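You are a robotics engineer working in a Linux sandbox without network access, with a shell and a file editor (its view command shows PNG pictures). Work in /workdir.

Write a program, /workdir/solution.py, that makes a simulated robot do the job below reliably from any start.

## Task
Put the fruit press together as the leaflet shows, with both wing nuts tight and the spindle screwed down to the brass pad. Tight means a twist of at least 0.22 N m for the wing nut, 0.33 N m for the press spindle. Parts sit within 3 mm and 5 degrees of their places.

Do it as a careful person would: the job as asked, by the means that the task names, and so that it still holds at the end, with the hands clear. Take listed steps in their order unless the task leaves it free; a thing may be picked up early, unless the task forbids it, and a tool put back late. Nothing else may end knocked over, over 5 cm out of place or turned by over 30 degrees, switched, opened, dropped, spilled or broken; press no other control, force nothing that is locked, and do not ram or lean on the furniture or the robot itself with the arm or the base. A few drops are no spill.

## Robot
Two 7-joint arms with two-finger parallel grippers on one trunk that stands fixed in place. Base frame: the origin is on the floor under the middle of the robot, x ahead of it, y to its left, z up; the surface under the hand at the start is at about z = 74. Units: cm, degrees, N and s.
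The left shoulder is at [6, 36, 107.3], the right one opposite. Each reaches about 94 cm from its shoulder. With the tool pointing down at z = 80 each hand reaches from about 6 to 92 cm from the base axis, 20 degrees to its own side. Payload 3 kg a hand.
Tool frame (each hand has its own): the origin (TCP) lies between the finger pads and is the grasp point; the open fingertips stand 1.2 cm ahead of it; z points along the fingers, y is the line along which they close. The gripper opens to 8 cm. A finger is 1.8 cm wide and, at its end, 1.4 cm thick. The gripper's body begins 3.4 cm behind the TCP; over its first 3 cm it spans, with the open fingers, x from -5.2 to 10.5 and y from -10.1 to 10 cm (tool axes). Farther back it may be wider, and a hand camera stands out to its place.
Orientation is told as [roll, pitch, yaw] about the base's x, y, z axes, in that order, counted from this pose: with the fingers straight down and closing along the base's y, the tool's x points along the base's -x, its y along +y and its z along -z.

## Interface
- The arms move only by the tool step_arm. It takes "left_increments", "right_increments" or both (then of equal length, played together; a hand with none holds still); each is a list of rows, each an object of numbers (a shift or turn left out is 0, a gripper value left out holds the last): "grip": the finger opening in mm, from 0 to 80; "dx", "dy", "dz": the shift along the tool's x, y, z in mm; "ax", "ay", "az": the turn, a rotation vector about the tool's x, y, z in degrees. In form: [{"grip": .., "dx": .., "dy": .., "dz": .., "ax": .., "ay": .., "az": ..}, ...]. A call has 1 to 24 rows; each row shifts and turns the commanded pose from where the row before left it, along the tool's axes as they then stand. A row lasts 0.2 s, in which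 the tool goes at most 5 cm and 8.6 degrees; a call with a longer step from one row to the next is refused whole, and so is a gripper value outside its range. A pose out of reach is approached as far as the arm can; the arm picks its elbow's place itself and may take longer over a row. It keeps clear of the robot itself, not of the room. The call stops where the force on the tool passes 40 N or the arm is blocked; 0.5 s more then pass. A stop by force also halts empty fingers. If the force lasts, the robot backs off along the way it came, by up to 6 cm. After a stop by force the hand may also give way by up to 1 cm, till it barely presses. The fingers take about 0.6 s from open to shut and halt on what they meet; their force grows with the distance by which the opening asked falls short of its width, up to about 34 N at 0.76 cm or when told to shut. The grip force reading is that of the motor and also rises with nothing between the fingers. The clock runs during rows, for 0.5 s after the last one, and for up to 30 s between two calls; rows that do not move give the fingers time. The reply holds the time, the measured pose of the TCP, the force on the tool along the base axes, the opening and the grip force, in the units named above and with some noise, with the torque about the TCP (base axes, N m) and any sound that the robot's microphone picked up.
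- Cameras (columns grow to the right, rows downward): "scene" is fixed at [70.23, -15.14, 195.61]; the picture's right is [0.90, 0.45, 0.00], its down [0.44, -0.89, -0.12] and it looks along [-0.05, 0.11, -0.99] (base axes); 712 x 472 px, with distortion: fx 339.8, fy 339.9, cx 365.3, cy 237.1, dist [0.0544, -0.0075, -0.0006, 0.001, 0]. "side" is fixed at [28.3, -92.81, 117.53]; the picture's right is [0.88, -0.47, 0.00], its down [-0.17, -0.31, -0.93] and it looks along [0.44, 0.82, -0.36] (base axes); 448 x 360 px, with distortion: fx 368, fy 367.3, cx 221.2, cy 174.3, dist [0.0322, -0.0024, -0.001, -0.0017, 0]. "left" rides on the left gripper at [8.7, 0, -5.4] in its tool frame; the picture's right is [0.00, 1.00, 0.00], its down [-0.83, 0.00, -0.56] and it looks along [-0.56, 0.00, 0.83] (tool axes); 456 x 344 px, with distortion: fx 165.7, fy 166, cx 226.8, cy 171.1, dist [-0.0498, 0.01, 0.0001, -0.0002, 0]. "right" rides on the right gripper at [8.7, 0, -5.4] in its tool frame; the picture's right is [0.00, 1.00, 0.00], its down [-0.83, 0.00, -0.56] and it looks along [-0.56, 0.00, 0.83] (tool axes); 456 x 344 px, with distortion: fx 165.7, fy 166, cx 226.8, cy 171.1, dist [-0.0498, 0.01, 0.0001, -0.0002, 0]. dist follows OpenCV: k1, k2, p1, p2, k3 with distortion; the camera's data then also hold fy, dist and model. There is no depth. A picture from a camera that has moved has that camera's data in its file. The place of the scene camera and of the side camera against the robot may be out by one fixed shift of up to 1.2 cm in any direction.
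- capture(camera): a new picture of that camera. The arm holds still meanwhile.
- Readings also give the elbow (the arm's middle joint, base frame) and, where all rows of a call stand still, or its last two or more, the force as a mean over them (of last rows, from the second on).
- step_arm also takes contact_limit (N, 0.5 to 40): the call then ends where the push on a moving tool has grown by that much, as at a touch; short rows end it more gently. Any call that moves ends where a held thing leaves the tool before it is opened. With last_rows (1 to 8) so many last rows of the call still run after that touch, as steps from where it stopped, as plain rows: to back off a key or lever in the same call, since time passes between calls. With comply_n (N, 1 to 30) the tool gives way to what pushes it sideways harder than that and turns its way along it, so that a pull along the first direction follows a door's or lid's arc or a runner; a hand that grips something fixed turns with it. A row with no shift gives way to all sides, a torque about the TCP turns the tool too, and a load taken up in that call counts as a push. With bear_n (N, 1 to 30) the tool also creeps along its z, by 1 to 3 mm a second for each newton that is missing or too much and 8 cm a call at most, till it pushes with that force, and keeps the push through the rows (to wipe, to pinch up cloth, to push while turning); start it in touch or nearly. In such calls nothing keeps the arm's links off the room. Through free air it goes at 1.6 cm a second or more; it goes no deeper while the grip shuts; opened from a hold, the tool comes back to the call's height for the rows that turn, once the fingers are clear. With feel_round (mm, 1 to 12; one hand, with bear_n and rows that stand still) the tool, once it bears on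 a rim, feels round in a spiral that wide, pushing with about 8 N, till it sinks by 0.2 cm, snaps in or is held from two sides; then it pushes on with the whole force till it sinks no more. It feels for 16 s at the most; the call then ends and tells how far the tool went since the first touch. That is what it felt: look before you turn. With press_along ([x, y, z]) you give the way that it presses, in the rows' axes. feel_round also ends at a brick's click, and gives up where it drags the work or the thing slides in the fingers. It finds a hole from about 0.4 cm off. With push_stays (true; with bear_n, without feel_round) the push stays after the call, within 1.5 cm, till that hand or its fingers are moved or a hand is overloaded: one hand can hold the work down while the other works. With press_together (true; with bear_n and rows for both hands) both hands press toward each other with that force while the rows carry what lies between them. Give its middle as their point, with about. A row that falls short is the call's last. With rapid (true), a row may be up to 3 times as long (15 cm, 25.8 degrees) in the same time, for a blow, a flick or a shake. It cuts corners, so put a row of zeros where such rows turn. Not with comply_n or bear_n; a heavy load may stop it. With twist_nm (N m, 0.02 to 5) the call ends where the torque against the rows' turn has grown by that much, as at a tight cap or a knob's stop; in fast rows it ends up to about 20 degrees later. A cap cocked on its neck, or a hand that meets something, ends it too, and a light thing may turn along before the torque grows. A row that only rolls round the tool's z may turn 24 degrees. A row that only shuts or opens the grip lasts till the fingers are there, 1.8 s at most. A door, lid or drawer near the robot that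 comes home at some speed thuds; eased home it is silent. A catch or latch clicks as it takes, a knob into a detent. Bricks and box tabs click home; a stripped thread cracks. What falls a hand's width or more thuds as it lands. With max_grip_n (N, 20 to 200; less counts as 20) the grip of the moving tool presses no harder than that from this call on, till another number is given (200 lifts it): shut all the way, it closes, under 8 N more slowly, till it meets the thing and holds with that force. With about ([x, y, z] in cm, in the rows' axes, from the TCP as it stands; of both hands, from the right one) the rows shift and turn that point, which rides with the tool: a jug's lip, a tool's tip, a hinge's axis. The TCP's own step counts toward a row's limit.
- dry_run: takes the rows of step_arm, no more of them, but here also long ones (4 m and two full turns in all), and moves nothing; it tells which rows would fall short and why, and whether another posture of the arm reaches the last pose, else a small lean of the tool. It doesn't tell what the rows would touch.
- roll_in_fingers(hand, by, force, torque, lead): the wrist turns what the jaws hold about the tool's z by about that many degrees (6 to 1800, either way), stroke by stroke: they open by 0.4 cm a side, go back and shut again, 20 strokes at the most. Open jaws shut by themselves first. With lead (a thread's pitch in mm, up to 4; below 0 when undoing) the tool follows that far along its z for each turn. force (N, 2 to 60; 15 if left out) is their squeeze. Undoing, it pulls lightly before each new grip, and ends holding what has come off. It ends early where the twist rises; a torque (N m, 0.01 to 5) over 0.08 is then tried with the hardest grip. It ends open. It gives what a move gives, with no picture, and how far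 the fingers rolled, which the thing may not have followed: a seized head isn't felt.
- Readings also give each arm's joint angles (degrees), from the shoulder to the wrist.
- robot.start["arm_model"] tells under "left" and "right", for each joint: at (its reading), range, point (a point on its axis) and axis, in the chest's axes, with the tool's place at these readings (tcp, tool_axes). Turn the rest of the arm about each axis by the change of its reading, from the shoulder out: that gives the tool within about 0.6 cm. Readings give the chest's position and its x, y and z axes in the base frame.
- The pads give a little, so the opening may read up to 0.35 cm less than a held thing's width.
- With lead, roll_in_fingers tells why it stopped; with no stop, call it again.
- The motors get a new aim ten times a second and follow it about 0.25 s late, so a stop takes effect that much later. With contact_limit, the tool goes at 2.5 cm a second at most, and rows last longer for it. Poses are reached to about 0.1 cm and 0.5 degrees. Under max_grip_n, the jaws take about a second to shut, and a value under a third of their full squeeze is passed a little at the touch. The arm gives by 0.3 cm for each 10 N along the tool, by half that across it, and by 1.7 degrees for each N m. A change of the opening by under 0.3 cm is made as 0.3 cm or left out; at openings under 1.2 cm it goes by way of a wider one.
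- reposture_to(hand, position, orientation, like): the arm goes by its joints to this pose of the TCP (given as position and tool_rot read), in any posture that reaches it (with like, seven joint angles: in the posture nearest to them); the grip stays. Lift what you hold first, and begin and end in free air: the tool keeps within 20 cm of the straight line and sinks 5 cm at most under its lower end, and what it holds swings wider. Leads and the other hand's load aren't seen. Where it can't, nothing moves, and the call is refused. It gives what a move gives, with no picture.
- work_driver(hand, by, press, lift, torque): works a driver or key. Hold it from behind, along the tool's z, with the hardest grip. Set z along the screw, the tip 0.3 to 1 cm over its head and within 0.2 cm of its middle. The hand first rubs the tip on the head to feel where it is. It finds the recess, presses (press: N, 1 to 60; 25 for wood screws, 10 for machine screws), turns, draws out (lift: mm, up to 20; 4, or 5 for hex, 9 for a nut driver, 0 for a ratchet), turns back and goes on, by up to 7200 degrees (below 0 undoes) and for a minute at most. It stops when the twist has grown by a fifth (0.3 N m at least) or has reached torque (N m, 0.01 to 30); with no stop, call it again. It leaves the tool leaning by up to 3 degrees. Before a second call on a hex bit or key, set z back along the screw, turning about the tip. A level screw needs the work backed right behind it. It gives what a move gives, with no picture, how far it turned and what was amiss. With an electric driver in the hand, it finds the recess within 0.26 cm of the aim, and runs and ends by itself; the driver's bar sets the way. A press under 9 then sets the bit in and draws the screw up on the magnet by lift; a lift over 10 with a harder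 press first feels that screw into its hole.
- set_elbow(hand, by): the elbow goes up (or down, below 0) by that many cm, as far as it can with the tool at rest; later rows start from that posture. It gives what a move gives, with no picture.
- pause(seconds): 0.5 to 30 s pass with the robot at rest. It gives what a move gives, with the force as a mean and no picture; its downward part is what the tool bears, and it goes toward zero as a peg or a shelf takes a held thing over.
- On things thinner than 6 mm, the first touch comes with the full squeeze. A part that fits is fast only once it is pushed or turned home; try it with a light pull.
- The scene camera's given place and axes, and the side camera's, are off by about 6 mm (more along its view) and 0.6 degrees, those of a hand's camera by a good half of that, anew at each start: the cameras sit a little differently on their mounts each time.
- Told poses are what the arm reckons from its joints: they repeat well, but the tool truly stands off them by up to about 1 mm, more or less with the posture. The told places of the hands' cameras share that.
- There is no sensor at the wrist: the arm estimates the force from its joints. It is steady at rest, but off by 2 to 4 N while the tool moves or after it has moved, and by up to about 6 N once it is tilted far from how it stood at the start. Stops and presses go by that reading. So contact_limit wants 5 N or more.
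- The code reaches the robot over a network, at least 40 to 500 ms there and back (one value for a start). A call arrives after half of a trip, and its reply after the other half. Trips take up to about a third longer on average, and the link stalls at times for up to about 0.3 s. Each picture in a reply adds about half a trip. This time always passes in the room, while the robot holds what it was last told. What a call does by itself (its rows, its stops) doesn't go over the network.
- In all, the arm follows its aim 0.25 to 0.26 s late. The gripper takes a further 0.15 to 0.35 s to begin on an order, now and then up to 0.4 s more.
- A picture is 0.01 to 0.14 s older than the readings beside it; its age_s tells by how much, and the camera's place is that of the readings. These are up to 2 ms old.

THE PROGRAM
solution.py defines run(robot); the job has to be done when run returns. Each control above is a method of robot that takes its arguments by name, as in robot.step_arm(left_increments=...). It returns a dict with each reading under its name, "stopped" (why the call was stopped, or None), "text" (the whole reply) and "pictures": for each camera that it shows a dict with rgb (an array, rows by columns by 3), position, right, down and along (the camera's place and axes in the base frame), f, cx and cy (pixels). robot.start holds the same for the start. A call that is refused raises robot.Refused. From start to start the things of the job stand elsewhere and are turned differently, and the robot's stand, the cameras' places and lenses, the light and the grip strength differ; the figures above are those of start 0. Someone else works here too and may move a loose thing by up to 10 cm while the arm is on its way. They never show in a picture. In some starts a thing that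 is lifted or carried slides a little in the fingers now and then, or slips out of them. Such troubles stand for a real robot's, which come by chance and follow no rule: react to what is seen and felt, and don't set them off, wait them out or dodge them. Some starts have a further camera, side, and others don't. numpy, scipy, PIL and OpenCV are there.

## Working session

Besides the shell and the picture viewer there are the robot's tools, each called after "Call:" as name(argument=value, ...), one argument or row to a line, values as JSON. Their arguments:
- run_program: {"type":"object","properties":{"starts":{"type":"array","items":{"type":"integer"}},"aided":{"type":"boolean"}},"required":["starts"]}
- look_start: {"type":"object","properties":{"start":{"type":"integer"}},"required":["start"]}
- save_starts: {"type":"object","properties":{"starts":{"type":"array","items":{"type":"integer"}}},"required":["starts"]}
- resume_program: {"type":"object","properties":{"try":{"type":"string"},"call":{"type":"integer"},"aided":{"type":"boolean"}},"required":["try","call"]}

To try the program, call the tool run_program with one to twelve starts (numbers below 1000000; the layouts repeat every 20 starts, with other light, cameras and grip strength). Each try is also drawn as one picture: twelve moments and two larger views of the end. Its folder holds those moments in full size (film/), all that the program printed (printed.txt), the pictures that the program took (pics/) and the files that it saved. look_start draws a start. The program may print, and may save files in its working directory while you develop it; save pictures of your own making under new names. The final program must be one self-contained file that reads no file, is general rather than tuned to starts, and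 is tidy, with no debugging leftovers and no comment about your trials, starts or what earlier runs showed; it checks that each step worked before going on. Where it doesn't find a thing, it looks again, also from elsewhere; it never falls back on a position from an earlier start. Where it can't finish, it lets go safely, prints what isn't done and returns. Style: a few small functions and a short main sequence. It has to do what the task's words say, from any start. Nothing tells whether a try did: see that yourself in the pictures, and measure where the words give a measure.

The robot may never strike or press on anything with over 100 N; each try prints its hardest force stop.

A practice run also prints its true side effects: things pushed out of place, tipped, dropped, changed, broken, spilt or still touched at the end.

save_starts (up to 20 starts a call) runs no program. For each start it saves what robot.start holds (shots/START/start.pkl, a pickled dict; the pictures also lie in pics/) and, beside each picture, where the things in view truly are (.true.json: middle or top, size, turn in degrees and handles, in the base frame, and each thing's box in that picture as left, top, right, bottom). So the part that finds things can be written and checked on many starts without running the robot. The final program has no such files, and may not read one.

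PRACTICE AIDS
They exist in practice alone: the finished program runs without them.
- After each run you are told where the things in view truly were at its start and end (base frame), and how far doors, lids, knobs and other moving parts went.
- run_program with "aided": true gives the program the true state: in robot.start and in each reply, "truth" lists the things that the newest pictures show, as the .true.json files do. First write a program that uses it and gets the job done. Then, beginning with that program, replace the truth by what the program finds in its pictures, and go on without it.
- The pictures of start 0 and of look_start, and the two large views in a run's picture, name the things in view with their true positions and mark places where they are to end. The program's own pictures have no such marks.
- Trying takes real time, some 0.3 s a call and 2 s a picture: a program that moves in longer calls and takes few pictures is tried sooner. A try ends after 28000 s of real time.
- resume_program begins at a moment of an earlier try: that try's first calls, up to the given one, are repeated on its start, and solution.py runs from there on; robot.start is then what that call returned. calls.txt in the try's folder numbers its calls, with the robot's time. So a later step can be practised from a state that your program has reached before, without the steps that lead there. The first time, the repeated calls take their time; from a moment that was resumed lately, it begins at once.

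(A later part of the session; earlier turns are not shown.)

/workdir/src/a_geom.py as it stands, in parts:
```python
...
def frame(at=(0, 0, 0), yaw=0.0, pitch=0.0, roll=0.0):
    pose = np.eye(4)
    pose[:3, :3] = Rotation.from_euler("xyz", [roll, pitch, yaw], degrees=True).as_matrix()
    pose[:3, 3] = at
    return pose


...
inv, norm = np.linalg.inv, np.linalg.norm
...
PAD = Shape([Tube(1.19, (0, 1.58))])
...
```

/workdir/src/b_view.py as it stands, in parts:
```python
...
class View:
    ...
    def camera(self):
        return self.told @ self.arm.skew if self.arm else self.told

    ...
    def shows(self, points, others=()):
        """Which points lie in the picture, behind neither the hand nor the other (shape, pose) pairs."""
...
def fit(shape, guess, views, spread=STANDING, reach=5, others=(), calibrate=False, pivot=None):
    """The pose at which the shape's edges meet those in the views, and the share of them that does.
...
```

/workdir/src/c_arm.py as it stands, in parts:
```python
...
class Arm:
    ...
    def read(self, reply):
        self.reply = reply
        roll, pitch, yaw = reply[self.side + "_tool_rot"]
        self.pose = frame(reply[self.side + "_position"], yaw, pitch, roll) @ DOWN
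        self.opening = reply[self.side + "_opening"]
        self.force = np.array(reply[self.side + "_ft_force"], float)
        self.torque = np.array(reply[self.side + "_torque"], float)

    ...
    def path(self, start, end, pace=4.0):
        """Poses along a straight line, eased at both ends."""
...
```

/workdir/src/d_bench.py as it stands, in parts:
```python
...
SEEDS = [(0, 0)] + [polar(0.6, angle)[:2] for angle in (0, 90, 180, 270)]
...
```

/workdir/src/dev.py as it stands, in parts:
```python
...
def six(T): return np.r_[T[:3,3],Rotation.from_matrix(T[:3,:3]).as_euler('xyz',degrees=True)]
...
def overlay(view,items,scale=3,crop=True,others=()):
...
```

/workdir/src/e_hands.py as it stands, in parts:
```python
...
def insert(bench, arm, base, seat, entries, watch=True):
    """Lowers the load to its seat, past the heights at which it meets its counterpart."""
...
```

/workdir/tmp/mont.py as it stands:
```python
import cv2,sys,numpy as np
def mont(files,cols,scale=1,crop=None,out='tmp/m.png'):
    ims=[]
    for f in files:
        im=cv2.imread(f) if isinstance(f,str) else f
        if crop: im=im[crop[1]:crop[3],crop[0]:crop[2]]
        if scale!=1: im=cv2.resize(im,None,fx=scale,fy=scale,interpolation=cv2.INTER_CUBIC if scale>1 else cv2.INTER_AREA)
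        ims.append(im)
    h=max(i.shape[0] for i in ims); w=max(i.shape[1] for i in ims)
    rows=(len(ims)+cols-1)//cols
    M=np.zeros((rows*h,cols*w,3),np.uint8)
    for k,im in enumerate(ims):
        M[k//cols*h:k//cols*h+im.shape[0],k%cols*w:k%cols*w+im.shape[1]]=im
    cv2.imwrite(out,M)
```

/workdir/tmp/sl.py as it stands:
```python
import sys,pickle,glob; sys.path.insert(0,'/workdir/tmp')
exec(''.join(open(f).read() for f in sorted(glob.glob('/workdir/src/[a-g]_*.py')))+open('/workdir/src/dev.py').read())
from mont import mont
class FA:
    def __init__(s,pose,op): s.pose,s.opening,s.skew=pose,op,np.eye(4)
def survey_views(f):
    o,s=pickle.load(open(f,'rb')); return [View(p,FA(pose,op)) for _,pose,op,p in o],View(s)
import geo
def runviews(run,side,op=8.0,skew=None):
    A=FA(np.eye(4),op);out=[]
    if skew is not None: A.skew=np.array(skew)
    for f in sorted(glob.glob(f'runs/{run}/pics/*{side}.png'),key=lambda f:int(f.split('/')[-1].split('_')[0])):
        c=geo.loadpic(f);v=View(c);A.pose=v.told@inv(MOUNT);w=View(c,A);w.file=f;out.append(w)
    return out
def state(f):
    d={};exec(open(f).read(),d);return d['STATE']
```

Call:
run_program(
  starts=[0,1,2,3],
)

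```text
start 0: the program ran to its end; ended at 159 s after 115 calls; force stops 0; side effects: none; picture: runs/024_start0/film.png
truly, at the start (base frame, cm): press pan middle [72.9, 1.4, 82.9], turned -93.0 degrees; socket ring middle [85.6, 43.7, 75.0], turned 129.0 degrees; oak stave middle [58.5, 44.2, 79.6], turned -92.0 degrees; oak stave middle [58.3, 39.6, 79.6], turned -92.0 degrees; oak stave middle [58.1, 35.0, 79.6], turned -92.0 degrees; oak stave middle [57.9, 30.4, 79.6], turned -92.0 degrees; oak stave middle [57.8, 25.8, 79.6], turned -92.0 degrees; oak stave middle [57.6, 21.2, 79.6], turned -92.0 degrees; oak stave middle [64.5, 44.0, 79.6], turned -92.0 degrees; oak stave middle [64.3, 39.4, 79.6], turned -92.0 degrees; oak stave middle [64.1, 34.8, 79.6], turned -92.0 degrees; oak stave middle [63.9, 30.2, 79.6], turned -92.0 degrees; oak stave middle [63.7, 25.6, 79.6], turned -92.0 degrees; oak stave middle [63.6, 21.0, 79.6], turned -92.0 degrees; top hoop middle [89.1, -27.4, 74.7], turned 139.0 degrees; beech ram middle [79.2, -49.2, 79.4], turned -119.0 degrees
truly, at the end (base frame, cm): press pan middle [72.9, 1.4, 82.9], turned -93.0 degrees; socket ring middle [85.6, 43.7, 75.0], turned 129.0 degrees; oak stave middle [58.5, 44.2, 79.6], turned -92.0 degrees; oak stave middle [58.3, 39.6, 79.6], turned -92.0 degrees; oak stave middle [58.1, 35.0, 79.6], turned -92.0 degrees; oak stave middle [57.9, 30.4, 79.6], turned -92.0 degrees; oak stave middle [57.8, 25.8, 79.6], turned -92.0 degrees; oak stave middle [57.6, 21.2, 79.6], turned -92.0 degrees; oak stave middle [64.5, 44.0, 79.6], turned -92.0 degrees; oak stave middle [64.3, 39.4, 79.6], turned -92.0 degrees; oak stave middle [64.1, 34.8, 79.6], turned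 -92.0 degrees; oak stave middle [63.9, 30.2, 79.6], turned -92.0 degrees; oak stave middle [63.7, 25.6, 79.6], turned -92.0 degrees; oak stave middle [63.6, 21.0, 79.6], turned -92.0 degrees; top hoop middle [89.1, -27.4, 74.7], turned 139.0 degrees; beech ram middle [79.2, -49.2, 79.4], turned -119.0 degrees
##### survey
=== state at 1.3
spot pan [74.    1.33 74.    0.    0.    0.  ] 0.91
spot ring [ 85.    43.33  74.     0.     0.   130.  ] 0.94
spot rack [61. 32. 74.  0.  0. 90.] 0.94
spot hoop [ 88. -27.  74.   0.   0.   0.] 0.95
spot bar [ 69.   -26.33  74.     0.     0.    90.  ] 0.91
spot ram [ 78.33 -48.67  74.     0.     0.     0.  ] 0.9
spot pad [ 58.33 -14.    74.     0.     0.     0.  ] 0.97
spot spindle [ 57.67 -46.33  74.     0.     0.   120.  ] 0.85
spot block [ 60.33 -40.33  74.     0.     0.     0.  ] 0.88
spot leaflet [87.  7. 74.  0.  0. -3.] 0.77
spot nut [ 60.   -19.33  74.     0.     0.    45.  ] 0.97
spot nut [ 65.33 -20.    74.     0.     0.    60.  ] 0.79
##### calibrate
=== state at 43.8
spot bar [ 69.67 -26.33  74.     0.     0.    90.  ] 0.93
  sight bar [ 0.02  0.33 -0.02  0.    0.   -0.15] 1.0
calibrate [ 69.5  -26.45  73.9    0.     0.    90.03] 0.9055441478439425 [-0.25  0.12  0.09 -0.09  0.17 -0.17]
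##### calibrate
=== state at 73.0
spot ring [73.67 43.67 74.    0.    0.   30.  ] 0.41
spot ring [73.67 43.67 74.    0.    0.   30.  ] 0.41
spot ring [ 82.33  43.67  74.     0.     0.   150.  ] 0.57
spot ring [ 85.33  43.33  74.     0.     0.   135.  ] 0.41
spot ring [84.67 40.67 74.    0.    0.   60.  ] 0.42
spot ring [84.67 40.67 74.    0.    0.   60.  ] 0.42
spot ring [84.67 40.67 74.    0.    0.   60.  ] 0.42
Setback: the ring is not to be found
    [s000]
Setback: the left hand did not arrive (out of reach)
    [s001]
Setback: the left hand did not arrive (out of reach)
    [s002]
Setback: the left hand did not arrive (out of reach)
    [s003]
Not done: the left camera's check and all that follows (too many setbacks).

start 1: the program ran to its end; ended at 251 s after 159 calls; force stops 0; side effects: none; picture: runs/024_start1/film.png
truly, at the start (base frame, cm): press pan middle [67.0, 1.5, 82.9], turned -99.0 degrees; socket ring middle [75.5, 44.3, 75.0], turned 30.0 degrees; oak stave middle [47.6, 44.4, 79.6], turned -91.0 degrees; oak stave middle [47.5, 39.8, 79.6], turned -91.0 degrees; oak stave middle [47.4, 35.2, 79.6], turned -91.0 degrees; oak stave middle [47.3, 30.6, 79.6], turned -91.0 degrees; oak stave middle [47.1, 26.0, 79.6], turned -91.0 degrees; oak stave middle [47.0, 21.4, 79.6], turned -91.0 degrees; oak stave middle [53.6, 44.2, 79.6], turned -91.0 degrees; oak stave middle [53.5, 39.6, 79.6], turned -91.0 degrees; oak stave middle [53.4, 35.0, 79.6], turned -91.0 degrees; oak stave middle [53.3, 30.4, 79.6], turned -91.0 degrees; oak stave middle [53.1, 25.8, 79.6], turned -91.0 degrees; oak stave middle [53.0, 21.2, 79.6], turned -91.0 degrees; top hoop middle [77.5, -23.4, 74.7], turned -82.0 degrees; beech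 ram middle [73.9, -44.6, 79.4], turned 36.0 degrees
truly, at the end (base frame, cm): press pan middle [67.0, 1.5, 82.9], turned -99.0 degrees; socket ring middle [75.6, 44.1, 75.0], turned 30.0 degrees; oak stave middle [47.6, 44.4, 79.6], turned -91.0 degrees; oak stave middle [47.5, 39.8, 79.6], turned -91.0 degrees; oak stave middle [47.4, 35.2, 79.6], turned -91.0 degrees; oak stave middle [47.3, 30.6, 79.6], turned -91.0 degrees; oak stave middle [47.1, 26.0, 79.6], turned -91.0 degrees; oak stave middle [47.0, 21.4, 79.6], turned -91.0 degrees; oak stave middle [53.6, 44.2, 79.6], turned -91.0 degrees; oak stave middle [53.5, 39.6, 79.6], turned -91.0 degrees; oak stave middle [53.4, 35.0, 79.6], turned -91.0 degrees; oak stave middle [53.3, 30.4, 79.6], turned -91.0 degrees; oak stave middle [53.1, 25.8, 79.6], turned -91.0 degrees; oak stave middle [53.0, 21.2, 79.6], turned -91.0 degrees; top hoop middle [77.5, -23.4, 74.7], turned -82.0 degrees; beech ram middle [73.9, -44.6, 79.4], turned 36.0 degrees
.2   0.21]
##### seat_ring
=== state at 110.7
spot pan [68.    1.05 74.    0.    0.    0.  ] 0.87
  sight pan [ 0.22 -0.14  0.11  0.    0.   -1.32] 0.91
choose ring 0.58 [79.94 39.94 75.55  0.    0.   45.14] [ 62.06   0.6   78.61   0.     0.   -83.9 ]
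  sight ring [-0.01 -0.01 -0.02  0.    0.    0.04] 0.96
  sight ring [ 0.01  0.01 -0.01  0.    0.    0.02] 0.96
  shut t=131.8 [79.92 39.94 75.48 -0.1   0.   45.1 ] F [-1.3 -1.2  5. ] T [0.27 0.45 0.02] open 1.88 28.9  
Setback: the fingers missed the ring
    [s000]
spot pan [67.84  1.58 74.    0.    0.    0.  ] 0.65
  sight pan [-0.17 -0.93 -0.02  0.    0.    6.92] 0.66
spot ring [75.58 43.94 74.    0.    0.   30.  ] 0.6
  sight ring [0.14 0.23 0.05 0.   0.   0.15] 0.94
choose ring 0.58 [79.94 39.87 75.55  0.    0.   45.15] [ 62.64   0.25  78.48   0.     0.   -80.98]
  sight ring [ 0.02 -0.04  0.01  0.    0.   -0.  ] 0.96
  sight ring [ 0.01  0.02 -0.    0.    0.    0.02] 0.95
  shut t=162.4 [79.93 39.93 75.5  -0.1   0.   45.1 ] F [ 1.3 -0.4  0. ] T [ 0.11  0.2  -0.15] open 1.88 29.4  
Setback: the fingers missed the ring
    [s001]
spot pan [67.04  1.88 74.    0.    0.    0.  ] 0.65
  sight pan [-0.27 -1.21  0.03  0.    0.    8.91] 0.83
spot ring [75.61 43.88 74.    0.    0.   30.  ] 0.59
  sight ring [0.11 0.23 0.06 0.   0.   0.13] 0.96
choose ring 0.58 [  70.26   47.19   75.56    0.      0.   -119.87] [ 62.37  -0.95  78.53   0.     0.   -69.07]
  sight ring [ 0.01 -0.    0.02  0.    0.   -0.09] 0.96
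  sight ring [ 0.   -0.02  0.01  0.    0.    0.05] 0.97
  shut t=195.0 [  70.24   47.14   75.61   -0.1     0.   -119.8 ] F [0.7 0.4 0.8] T [ 0.    0.43 -0.15] open 2.18 28.9  
  held [-0.02  0.02  0.01 -0.02  0.03  0.13] 0.98 [-0.02  0.02  0.01 -0.02  0.03  0.14] 0.98
  sight pan [ 0.12 -0.56 -0.05  0.    0.    1.3 ] 0.46
    [s002]
Setback: the pan is not where it was
    [s003]
spot pan [67.78  1.58 74.    0.    0.    0.  ] 0.68
  sight pan [-0.07 -0.98 -0.02  0.    0.    5.86] 0.69
spot ring [75.62 44.11 74.    0.    0.   30.  ] 0.59
  sight ring [0.03 0.01 0.06 0.   0.   0.16] 0.97
choose ring 0.58 [80.   39.8  75.56  0.    0.   45.16] [ 62.62   0.46  78.48   0.     0.   -82.21]
  sight ring [ 0.04 -0.03 -0.03  0.    0.   -0.  ] 0.95
  sight ring [-0.02  0.02  0.01  0.    0.    0.03] 0.96
  shut t=248.4 [80.06 39.83 75.56  0.1  -0.1  45.3 ] F [-0.7 -0.3  1.5] T [-0.27  0.16 -0.09] open 1.88 29.0  
Setback: the fingers missed the ring
    [s004]
Not done: the ring and all that follows (too many setbacks).

start 2: the program ran to its end; ended at 685 s after 697 calls; force stops 0; side effects: none; picture: runs/024_start2/film.png
truly, at the start (base frame, cm): press pan middle [50.9, -0.7, 82.9], turned -91.0 degrees; socket ring middle [62.1, 35.0, 75.0], turned -16.0 degrees; oak stave middle [36.8, 47.1, 79.6], turned -101.0 degrees; oak stave middle [36.0, 42.6, 79.6], turned -101.0 degrees; oak stave middle [35.1, 38.1, 79.6], turned -101.0 degrees; oak stave middle [34.2, 33.6, 79.6], turned -101.0 degrees; oak stave middle [33.3, 29.1, 79.6], turned -101.0 degrees; oak stave middle [32.4, 24.6, 79.6], turned -101.0 degrees; oak stave middle [42.7, 46.0, 79.6], turned -101.0 degrees; oak stave middle [41.8, 41.5, 79.6], turned -101.0 degrees;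 oak stave middle [41.0, 37.0, 79.6], turned -101.0 degrees; oak stave middle [40.1, 32.5, 79.6], turned -101.0 degrees; oak stave middle [39.2, 27.9, 79.6], turned -101.0 degrees; oak stave middle [38.3, 23.4, 79.6], turned -101.0 degrees; top hoop middle [56.5, -23.7, 74.7], turned -92.0 degrees; beech ram middle [64.2, -41.6, 79.4], turned 47.0 degrees
truly, at the end (base frame, cm): press pan middle [50.9, -0.7, 82.9], turned -91.0 degrees; socket ring middle [52.1, -0.7, 78.0], turned -91.0 degrees; oak stave middle [47.9, 3.7, 82.4], turned 44.0 degrees; oak stave middle [50.6, 5.2, 82.4], turned 14.0 degrees; oak stave middle [53.7, 5.1, 82.4], turned -16.0 degrees; oak stave middle [56.4, 3.5, 82.4], turned -46.0 degrees; oak stave middle [57.9, 0.8, 82.4], turned -76.0 degrees; oak stave middle [57.9, -2.3, 82.4], turned -106.0 degrees; oak stave middle [46.4, 1.0, 82.4], turned -106.0 degrees; oak stave middle [46.3, -2.1, 82.4], turned -76.0 degrees; oak stave middle [47.7, -4.8, 82.4], turned -46.0 degrees; oak stave middle [50.4, -6.4, 82.4], turned 164.0 degrees; oak stave middle [53.5, -6.5, 82.4], turned 14.0 degrees; oak stave middle [56.3, -5.0, 82.4], turned -136.0 degrees; top hoop middle [52.2, -0.6, 86.9], turned -63.0 degrees; beech ram middle [52.2, -0.6, 82.4], turned 45.0 degrees
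ht hand would fall short: row 2, 3, 4 (row 2: joint 2, 4 at its end (1 is at the shoulder); short by 2.0 cm and 59.0 degrees; another posture of the arm reaches the last pose)
dry right hand would fall short: row 1, 2, 4, 5 (row 1: joint 4 at its end (1 is at the shoulder); short by 0.8 cm and 6.0 degrees; another posture of the arm reaches the last pose)
dry right hand would fall short: row 1, 2, 3, 5, 6 (row 1: joint 4 at its end (1 is at the shoulder); short by 0.8 cm and 6.0 degrees; another posture of the arm reaches the last pose)
dry right hand would fall short: row 1, 2, 4, 5 (row 1: joint 4 at its end (1 is at the shoulder); short by 0.8 cm and 6.0 degrees; another posture of the arm reaches the last pose)
dry right hand would fall short: row 1, 2, 3, 5, 6 (row 1: joint 4 at its end (1 is at the shoulder); short by 0.8 cm and 6.0 degrees; another posture of the arm reaches the last pose)
dry right hand would fall short: row 1, 2, 4, 5 (row 1: joint 4 at its end (1 is at the shoulder); short by 0.8 cm and 6.0 degrees; another posture of the arm reaches the last pose)
dry right hand would fall short: row 1, 2, 3, 5, 6 (row 1: joint 4 at its end (1 is at the shoulder); short by 0.8 cm and 6.0 degrees; another posture of the arm reaches the last pose)
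dry right hand would fall short: row 2, 3, 4 (row 2: joint 2, 4 at its end (1 is at the shoulder); short by 2.0 cm and 59.0 degrees; another posture of the arm reaches the last pose)
dry right hand would fall short: row 2, 3, 5, 6 (row 2: joint 2, 4 at its end (1 is at the shoulder); short by 2.0 cm and 59.0 degrees; another posture of the arm reaches the last pose)
dry right hand would fall short: row 2, 3, 4 (row 2: joint 2, 4 at its end (1 is at the shoulder); short by 2.0 cm and 59.0 degrees; another posture of the arm reaches the last pose)
dry right hand would fall short: row 2, 3, 5, 6 (row 2: joint 2, 4 at its end (1 is at the shoulder); short by 2.0 cm and 59.0 degrees; another posture of the arm reaches the last pose)
dry right hand would fall short: row 2, 3, 4 (row 2: joint 2, 4 at its end (1 is at the shoulder); short by 2.0 cm and 59.0 degrees; another posture of the arm reaches the last pose)
dry right hand would fall short: row 2, 3, 5, 6 (row 2: joint 2, 4 at its end (1 is at the shoulder); short by 2.0 cm and 59.0 degrees; another posture of the arm reaches the last pose)
Setback: no way to take the pad to its place
    [s039]
Not done: the pad and all that follows (too many setbacks).

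start 3: the program ran to its end; ended at 157 s after 110 calls; force stops 0; side effects: none; picture: runs/024_start3/film.png
truly, at the start (base frame, cm): press pan middle [73.7, 0.0, 82.9], turned -95.0 degrees; socket ring middle [92.2, 35.8, 75.0], turned 134.0 degrees; oak stave middle [57.9, 45.1, 79.6], turned -86.0 degrees; oak stave middle [58.2, 40.5, 79.6], turned -86.0 degrees; oak stave middle [58.5, 35.9, 79.6], turned -86.0 degrees; oak stave middle [58.8, 31.3, 79.6], turned -86.0 degrees; oak stave middle [59.1, 26.7, 79.6], turned -86.0 degrees; oak stave middle [59.4, 22.1, 79.6], turned -86.0 degrees; oak stave middle [63.9, 45.5, 79.6], turned -86.0 degrees; oak stave middle [64.2, 40.9, 79.6], turned -86.0 degrees; oak stave middle [64.5, 36.3, 79.6], turned -86.0 degrees; oak stave middle [64.8, 31.7, 79.6], turned -86.0 degrees; oak stave middle [65.1, 27.1, 79.6], turned -86.0 degrees; oak stave middle [65.4, 22.5, 79.6], turned -86.0 degrees; top hoop middle [86.8, -22.5, 74.7], turned -90.0 degrees; beech ram middle [85.3, -45.5, 79.4], turned -165.0 degrees
truly, at the end (base frame, cm): press pan middle [73.7, 0.0, 82.9], turned -95.0 degrees; socket ring middle [92.2, 35.8, 75.0], turned 134.0 degrees; oak stave middle [57.9, 45.1, 79.6], turned -86.0 degrees; oak stave middle [58.2, 40.5, 79.6], turned -86.0 degrees; oak stave middle [58.5, 35.9, 79.6], turned -86.0 degrees; oak stave middle [58.8, 31.3, 79.6], turned -86.0 degrees; oak stave middle [59.1, 26.7, 79.6], turned -86.0 degrees; oak stave middle [59.4, 22.1, 79.6], turned -86.0 degrees; oak stave middle [63.9, 45.5, 79.6], turned -86.0 degrees; oak stave middle [64.2, 40.9, 79.6], turned -86.0 degrees; oak stave middle [64.5, 36.3, 79.6], turned -86.0 degrees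; oak stave middle [64.8, 31.7, 79.6], turned -86.0 degrees; oak stave middle [65.1, 27.1, 79.6], turned -86.0 degrees; oak stave middle [65.4, 22.5, 79.6], turned -86.0 degrees; top hoop middle [86.8, -22.5, 74.7], turned -90.0 degrees; beech ram middle [85.3, -45.5, 79.4], turned -165.0 degrees
##### survey
=== state at 0.8
spot pan [75.33  0.33 74.    0.    0.    0.  ] 0.89
spot ring [ 92.33  36.    74.     0.     0.   135.  ] 0.92
spot rack [62.   33.67 74.    0.    0.   95.  ] 0.95
spot hoop [ 86.33 -22.    74.     0.     0.     0.  ] 0.94
spot bar [ 69.67 -26.33  74.     0.     0.    90.  ] 0.9
spot ram [ 85. -45.  74.   0.   0.   0.] 0.91
spot pad [ 61.67 -30.33  74.     0.     0.     0.  ] 0.94
spot spindle [  73.    -51.67   74.      0.      0.   -165.  ] 0.96
spot block [ 60.33 -40.67  74.     0.     0.     0.  ] 0.92
spot leaflet [100.    -3.67  74.     0.     0.     0.  ] 0.86
spot nut [56.33  7.   74.    0.    0.   80.  ] 0.77
spot nut [ 63.67 -19.67  74.     0.     0.    90.  ] 0.75
##### calibrate
=== state at 42.7
spot bar [ 69.33 -26.33  74.     0.     0.    90.  ] 0.95
  sight bar [ 0.27 -0.51  0.02  0.    0.    0.13] 0.77
calibrate [ 69.49 -26.34  73.92   0.     0.    90.12] 0.8829568788501027 [ 0.04 -0.35  0.64 -0.32  0.06 -0.1 ]
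##### calibrate
=== state at 73.4
spot ring [79.33 37.33 74.    0.    0.   10.  ] 0.02
spot ring [79.33 37.33 74.    0.    0.   10.  ] 0.02
spot ring [31.67  7.67 74.    0.    0.   90.  ] 0.42
spot ring [ 89.67  35.67  74.     0.     0.   170.  ] 0.47
spot ring [ 90.    37.33  74.     0.     0.   150.  ] 0.47
spot ring [ 90.    37.33  74.     0.     0.   150.  ] 0.47
Setback: the ring is not to be found
    [s000]
Setback: the left hand did not arrive (out of reach)
    [s001]
Setback: the left hand did not arrive (out of reach)
    [s002]
Setback: the left hand did not arrive (out of reach)
    [s003]
Not done: the left camera's check and all that follows (too many setbacks).
```

```bash
cd /workdir; head -24 runs/024_start1/printed.txt | cut -c1-200; grep -v "^dry" runs/024_start2/printed.txt | grep -v "^    \[" | tail -42 | cut -c1-220; grep -c . runs/024_start2/printed.txt; ls runs/024_start0/pics | head -60 | tr '\n' ' '
```

```text
##### survey
=== state at 0.8
spot pan [68.33  1.33 74.    0.    0.    0.  ] 0.9
spot ring [76. 44. 74.  0.  0. 30.] 0.97
spot rack [50.67 32.33 74.    0.    0.   90.  ] 0.96
spot hoop [ 77. -23.  74.   0.   0.   0.] 0.95
spot bar [ 59.67 -26.33  74.     0.     0.    90.  ] 0.9
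spot ram [ 73.67 -44.    74.     0.     0.     0.  ] 0.95
spot pad [ 64.67 -20.33  74.     0.     0.     0.  ] 0.96
spot spindle [  60.33  -41.     74.      0.      0.   -110.  ] 0.73
spot block [ 50.33 -40.33  74.     0.     0.     0.  ] 0.92
spot leaflet [90.67  2.67 74.    0.    0.    3.  ] 0.88
spot nut [ 44.67  -4.67  74.     0.     0.   120.  ] 0.86
spot nut [ 48.67 -21.    74.     0.     0.    75.  ] 0.83
##### calibrate
=== state at 44.7
spot bar [ 59. -26.  74.   0.   0.  90.] 0.94
  sight bar [-0.19 -0.4  -0.11  0.    0.    0.24] 1.0
calibrate [ 59.49 -26.45  73.98   0.     0.    89.77] 0.9237113402061856 [-0.18 -0.07 -0.14 -0.37 -0.3   0.44]
##### calibrate
=== state at 77.0
spot ring [75.67 44.33 74.    0.    0.   30.  ] 0.82
  sight ring [ 0.12 -0.1   0.08  0.    0.    0.38] 0.96
calibrate [75.58 44.28 74.05  0.    0.   30.14] 0.9542456718878813 [-0.07 -0.17 -0.05  0.3   0.2   0.21]
  stands [ 0.06 -0.01 -0.22  0.2  -0.11  0.  ] 0.96
##### seat_ram
=== state at 569.7
spot ram [ 64.67 -41.67  74.     0.     0.     0.  ] 1.0
  sight ram [-0.47  0.01 -0.03  0.    0.    0.  ] 0.88
choose ram 0.65 [ 64.19 -41.66  84.07   0.     0.    45.  ] [52.07 -0.67 87.1   0.    0.   44.1 ]
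  sight ram [-0.01 -0.01  0.    0.    0.    0.  ] 0.86
  sight ram [0.   0.02 0.   0.   0.   0.  ] 0.91
  shut t=595.3 [ 64.21 -41.61  84.07  -0.1   -0.1   44.9 ] F [ 4.  -1.9  0.6] T [0.18 0.28 0.03] open 3.75 43.9  
  held [0.03 0.03 0.   0.12 0.05 0.  ] 0.95 [0.02 0.03 0.01 0.16 0.12 0.  ] 0.95
  sight ring [-0.   -0.04 -0.02  0.    0.   -0.79] 0.75
  held [-0.04 -0.02  0.01 -0.04  0.06 -0.  ] 0.95 [-0.06 -0.02  0.03 -0.05  0.21 -0.  ] 0.95
  sight ring [-0.02  0.02 -0.07  0.    0.    0.37] 0.78
  miss [ 0.04 -0.05  0.03 -0.21  0.1  -0.28]
  lowered, 2.59 left t=612.2 [52.2  -0.64 89.6  -0.   -0.6  43.4 ] F [-0.1 -1.3 -0.8] T [ 0.04 -0.12  0.14] open 3.75 44.1  
  held [ 0.04 -0.   -0.02 -0.    0.15 -0.  ] 0.78 [ 0.06 -0.01 -0.03  0.02  0.26 -0.  ] 0.78
  sight ring [ 0.01 -0.03 -0.09  0.    0.   -0.65] 0.69
  miss [ 0.03  0.02  0.12  0.18 -0.15  0.46]
  STOP t=618.0 [52.33 -0.58 87.08 -0.   -0.7  42.9 ] F [ 1.5 -0.9  1.3] T [0.18 0.07 0.18] open 3.75 44.6 stopped in row 6 (right hand): the force on the tool changed 
  lowered, 0.17 left t=618.0 [52.33 -0.58 87.08 -0.   -0.7  42.9 ] F [ 1.5 -0.9  1.3] T [0.18 0.07 0.18] open 3.75 44.6 stopped in row 6 (right hand): the force on the tool changed 
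  stands [ 0.02  0.    0.13 -0.37  0.34 -0.  ] 0.87
##### seat_pad
=== state at 622.2
spot pad [ 29.67 -39.33  74.     0.     0.     0.  ] 0.94
  sight pad [ 0.5   0.02 -0.    0.    0.    0.  ] 0.59
Setback: no way to take the pad to its place
spot pan [52.73 -0.74 74.    0.    0.    0.  ] 0.62
  sight pan [0.01 0.58 0.04 0.   0.   3.8 ] 0.59
spot pad [ 29.84 -39.31  74.     0.     0.     0.  ] 0.96
  sight pad [ 0.33  0.03 -0.    0.    0.    0.  ] 0.65
Setback: no way to take the pad to its place
spot pan [52.15 -0.34 74.    0.    0.    0.  ] 0.63
  sight pan [-0.35 -0.01  0.03  0.    0.    0.13] 0.58
spot pad [ 29.84 -39.28  74.     0.     0.     0.  ] 0.95
  sight pad [ 0.34 -0.02 -0.    0.    0.    0.  ] 0.62
Setback: no way to take the pad to its place
spot pan [52.48 -0.36 74.    0.    0.    0.  ] 0.63
  sight pan [-0.35  0.32  0.06  0.    0.    4.08] 0.57
spot pad [ 29.84 -39.3   74.     0.     0.     0.  ] 0.96
  sight pad [ 0.09 -0.04 -0.    0.    0.    0.  ] 0.62
Setback: no way to take the pad to its place
Not done: the pad and all that follows (too many setbacks).
478
000_left.json 000_left.png 000_right.json 000_right.png 000_scene.json 000_scene.png 000_side.json 000_side.png 007_right.json 007_right.png 010_right.json 010_right.png 014_right.json 014_right.png 018_right.json 018_right.png 023_left.json 023_left.png 026_left.json 026_left.png 030_left.json 030_left.png 038_right.json 038_right.png 042_right.json 042_right.png 047_right.json 047_right.png 052_right.json 052_right.png 055_right.json 055_right.png 064_left.json 064_left.png 067_left.json 067_left.png 071_left.json 071_left.png 074_left.json 074_left.png 079_left.json 079_left.png 083_left.json 083_left.png 086_left.json 086_left.png 090_left.json 090_left.png 093_left.json 093_left.png 097_left.json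 097_left.png 100_left.json 100_left.png 104_left.json 104_left.png 107_left.json 107_left.png 111_left.json 111_left.png 
```

```bash
cd /workdir && python3 - <<'EOF'
import sys,glob,cv2;sys.path.insert(0,'tmp')
from mont import mont
fs=['runs/024_start0/pics/064_left.png','runs/024_start0/pics/071_left.png','runs/024_start0/pics/074_left.png']
fs+=[cv2.resize(cv2.imread(f),(456,344),interpolation=cv2.INTER_AREA) for f in ('runs/024_start1/s000_setback.jpg','runs/024_start1/s002_lost.jpg','runs/024_start2/s039_setback.jpg')]
mont(fs,3,out='tmp/a.png')
EOF
grep -m3 "^dry" runs/024_start2/printed.txt | cut -c1-250; grep "^dry" runs/024_start2/printed.txt | cut -c1-140 | sort | uniq -c | sort -rn | head -5
```

```text
dry right hand would fall short: row 1, 2, 4, 5 (row 1: joint 4 at its end (1 is at the shoulder); short by 0.7 cm and 6.0 degrees; another posture of the arm reaches the last pose)
dry right hand would fall short: row 1, 2, 4, 5 (row 1: joint 4 at its end (1 is at the shoulder); short by 0.7 cm and 6.0 degrees; another posture of the arm reaches the last pose)
dry right hand would fall short: row 1, 2, 4, 5 (row 1: joint 4 at its end (1 is at the shoulder); short by 0.7 cm and 6.0 degrees; another posture of the arm reaches the last pose)
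     45 dry right hand would fall short: row 1, 2, 4, 5 (row 1: joint 4 at its end (1 is at the shoulder); short by 0.8 cm and 6.0 degrees; another 
     18 dry right hand would fall short: row 2, 3, 5, 6 (row 2: joint 2, 4 at its end (1 is at the shoulder); short by 1.8 cm and 55.0 degrees; anot
     18 dry right hand would fall short: row 2, 3, 5, 6 (row 2: joint 2, 4 at its end (1 is at the shoulder); short by 1.7 cm and 55.0 degrees; anot
     18 dry right hand would fall short: row 2, 3, 5, 6 (row 2: joint 2, 4 at its end (1 is at the shoulder); short by 1.7 cm and 54.0 degrees; anot
     15 dry right hand would fall short: row 1, 2, 4, 5 (row 1: joint 4 at its end (1 is at the shoulder); short by 0.7 cm and 6.0 degrees; another 
```

View /workdir/tmp/a.png

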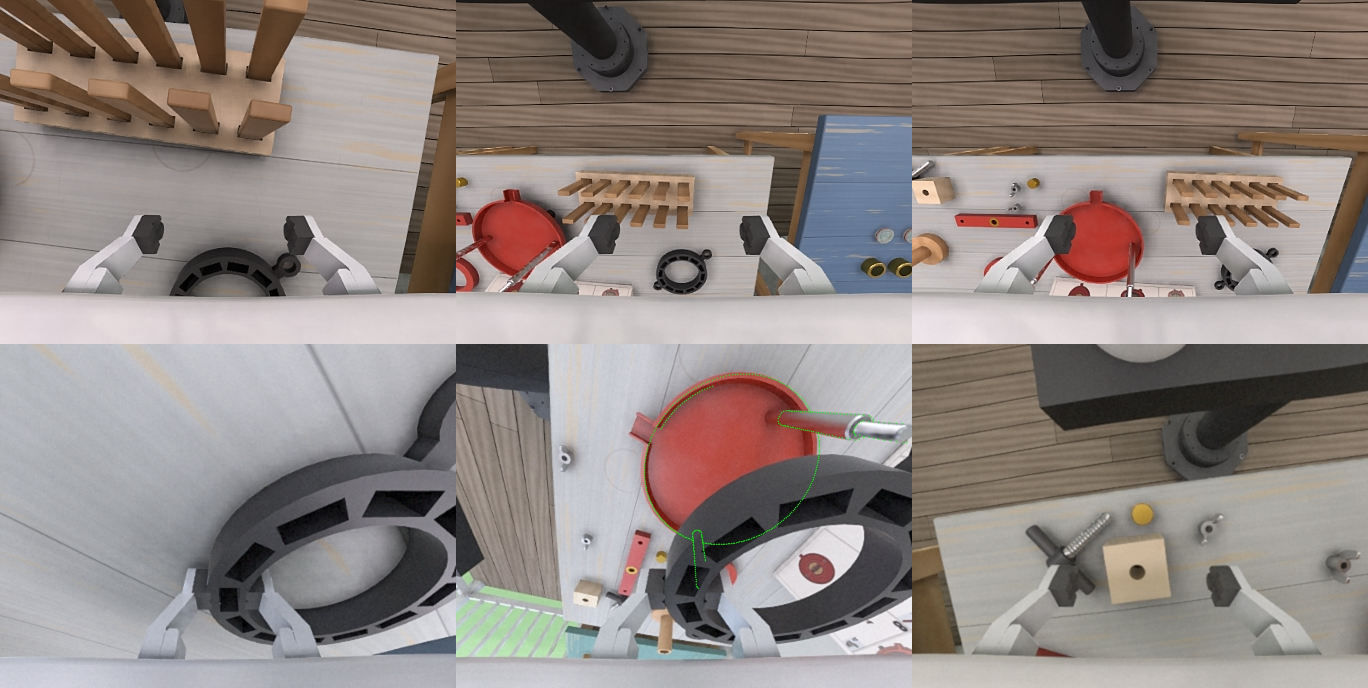

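```bash
cd /workdir && ls runs/024_start2/state* | tail -1; cat > tmp/k2.py <<'EOF'
exec(open('tmp/sl.py').read())
st=state(sorted(glob.glob('runs/024_start2/state*'))[-1]);V=runviews('024_start2','right',8,st['arms'][1][0])
ims=[]
for v in V[-5:]:
    if not v.shows(np.array([[29.8,-39.3,75]]))[0] or norm(v.camera[:2,3]-[30,-39])>8: continue
    for sp in ((1.5,1.5,.04,0,0,0),(1.5,1.5,1,0,0,0)):
        p,s=max((fit(PAD,frame((29.8+a,-39.3+b,74)),[v],sp,6) for a,b in SEEDS),key=lambda r:r[1]);print(six(p),s)
        ims.append(overlay(v,[(PAD,p)],scale=6))
mont(ims,4,out='tmp/a.png')
EOF
python3 tmp/k2.py; grep -v "^dry" runs/024_start2/printed.txt | grep "lowered\|Setback\|stands" | cut -c1-40 | awk '{printf "%s | ", $0} END {print ""}' | sed 's/ t=[^|]*//g' | cut -c1-1800
```

```text
runs/024_start2/state_06222.txt
[ 30.17 -39.3   74.     0.     0.     0.  ] 0.6176470588235294
[ 30.16 -39.27  72.34   0.     0.     0.  ] 1.0
[ 30.17 -39.33  74.     0.     0.     0.  ] 0.5882352941176471
[ 30.16 -39.27  72.33   0.     0.     0.  ] 1.0
[ 29.93 -39.34  74.     0.     0.     0.  ] 0.625
[ 30.15 -39.3   72.32   0.     0.     0.  ] 1.0
[ 30.15 -39.39  74.     0.     0.     0.  ] 0.6470588235294118
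[ 30.16 -39.29  72.33   0.     0.     0.  ] 1.0
  lowered, 12.66 left|   lowered, 0.06 left|   stands [-0.02 -0.    0.05 -0.02  0.08  |   lowered, -0.10 left|   stands [-0.04 -0.02 -0.23 -0.76  0.55  |   lowered, -0.09 left|   stands [-0.04 -0.08 -0.2  -0.74 -0.11  |   lowered, -0.19 left|   stands [-0.1  -0.01 -0.12 -0.54 -0.32  |   lowered, -0.11 left|   stands [-0.19  0.03 -0.39  0.13 -0.22  |   lowered, -0.09 left|   stands [-0.03 -0.02 -0.04 -0.33 -1.06  |   lowered, -0.07 left|   stands [-0.08  0.03 -0.2  -0.09 -0.03  |   lowered, -0.09 left|   stands [-0.14 -0.01 -0.2   0.44  0.71  |   lowered, -0.08 left|   stands [-0.12  0.04 -0.1   0.59 -0.36  |   lowered, -0.12 left|   stands [-0.1  -0.04 -0.33 -0.45 -0.83  |   lowered, -0.02 left|   stands [-0.01 -0.02 -0.09  0.    0.01  |   lowered, -0.06 left|   stands [-0.16  0.01 -0.32 -0.09 -0.28  |   lowered, 0.00 left|   stands [-0.02  0.   -0.1   0.11 -0.31  |   lowered, -0.15 left|   stands [ 0.06 -0.01 -0.22  0.2  -0.11  |   lowered, 2.59 left|   lowered, 0.17 left|   stands [ 0.02  0.    0.13 -0.37  0.34  | Setback: no way to take the pad to its p | Setback: no way to take the pad to its p | Setback: no way to take the pad to its p | Setback: no way to take the pad to its p | 
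```

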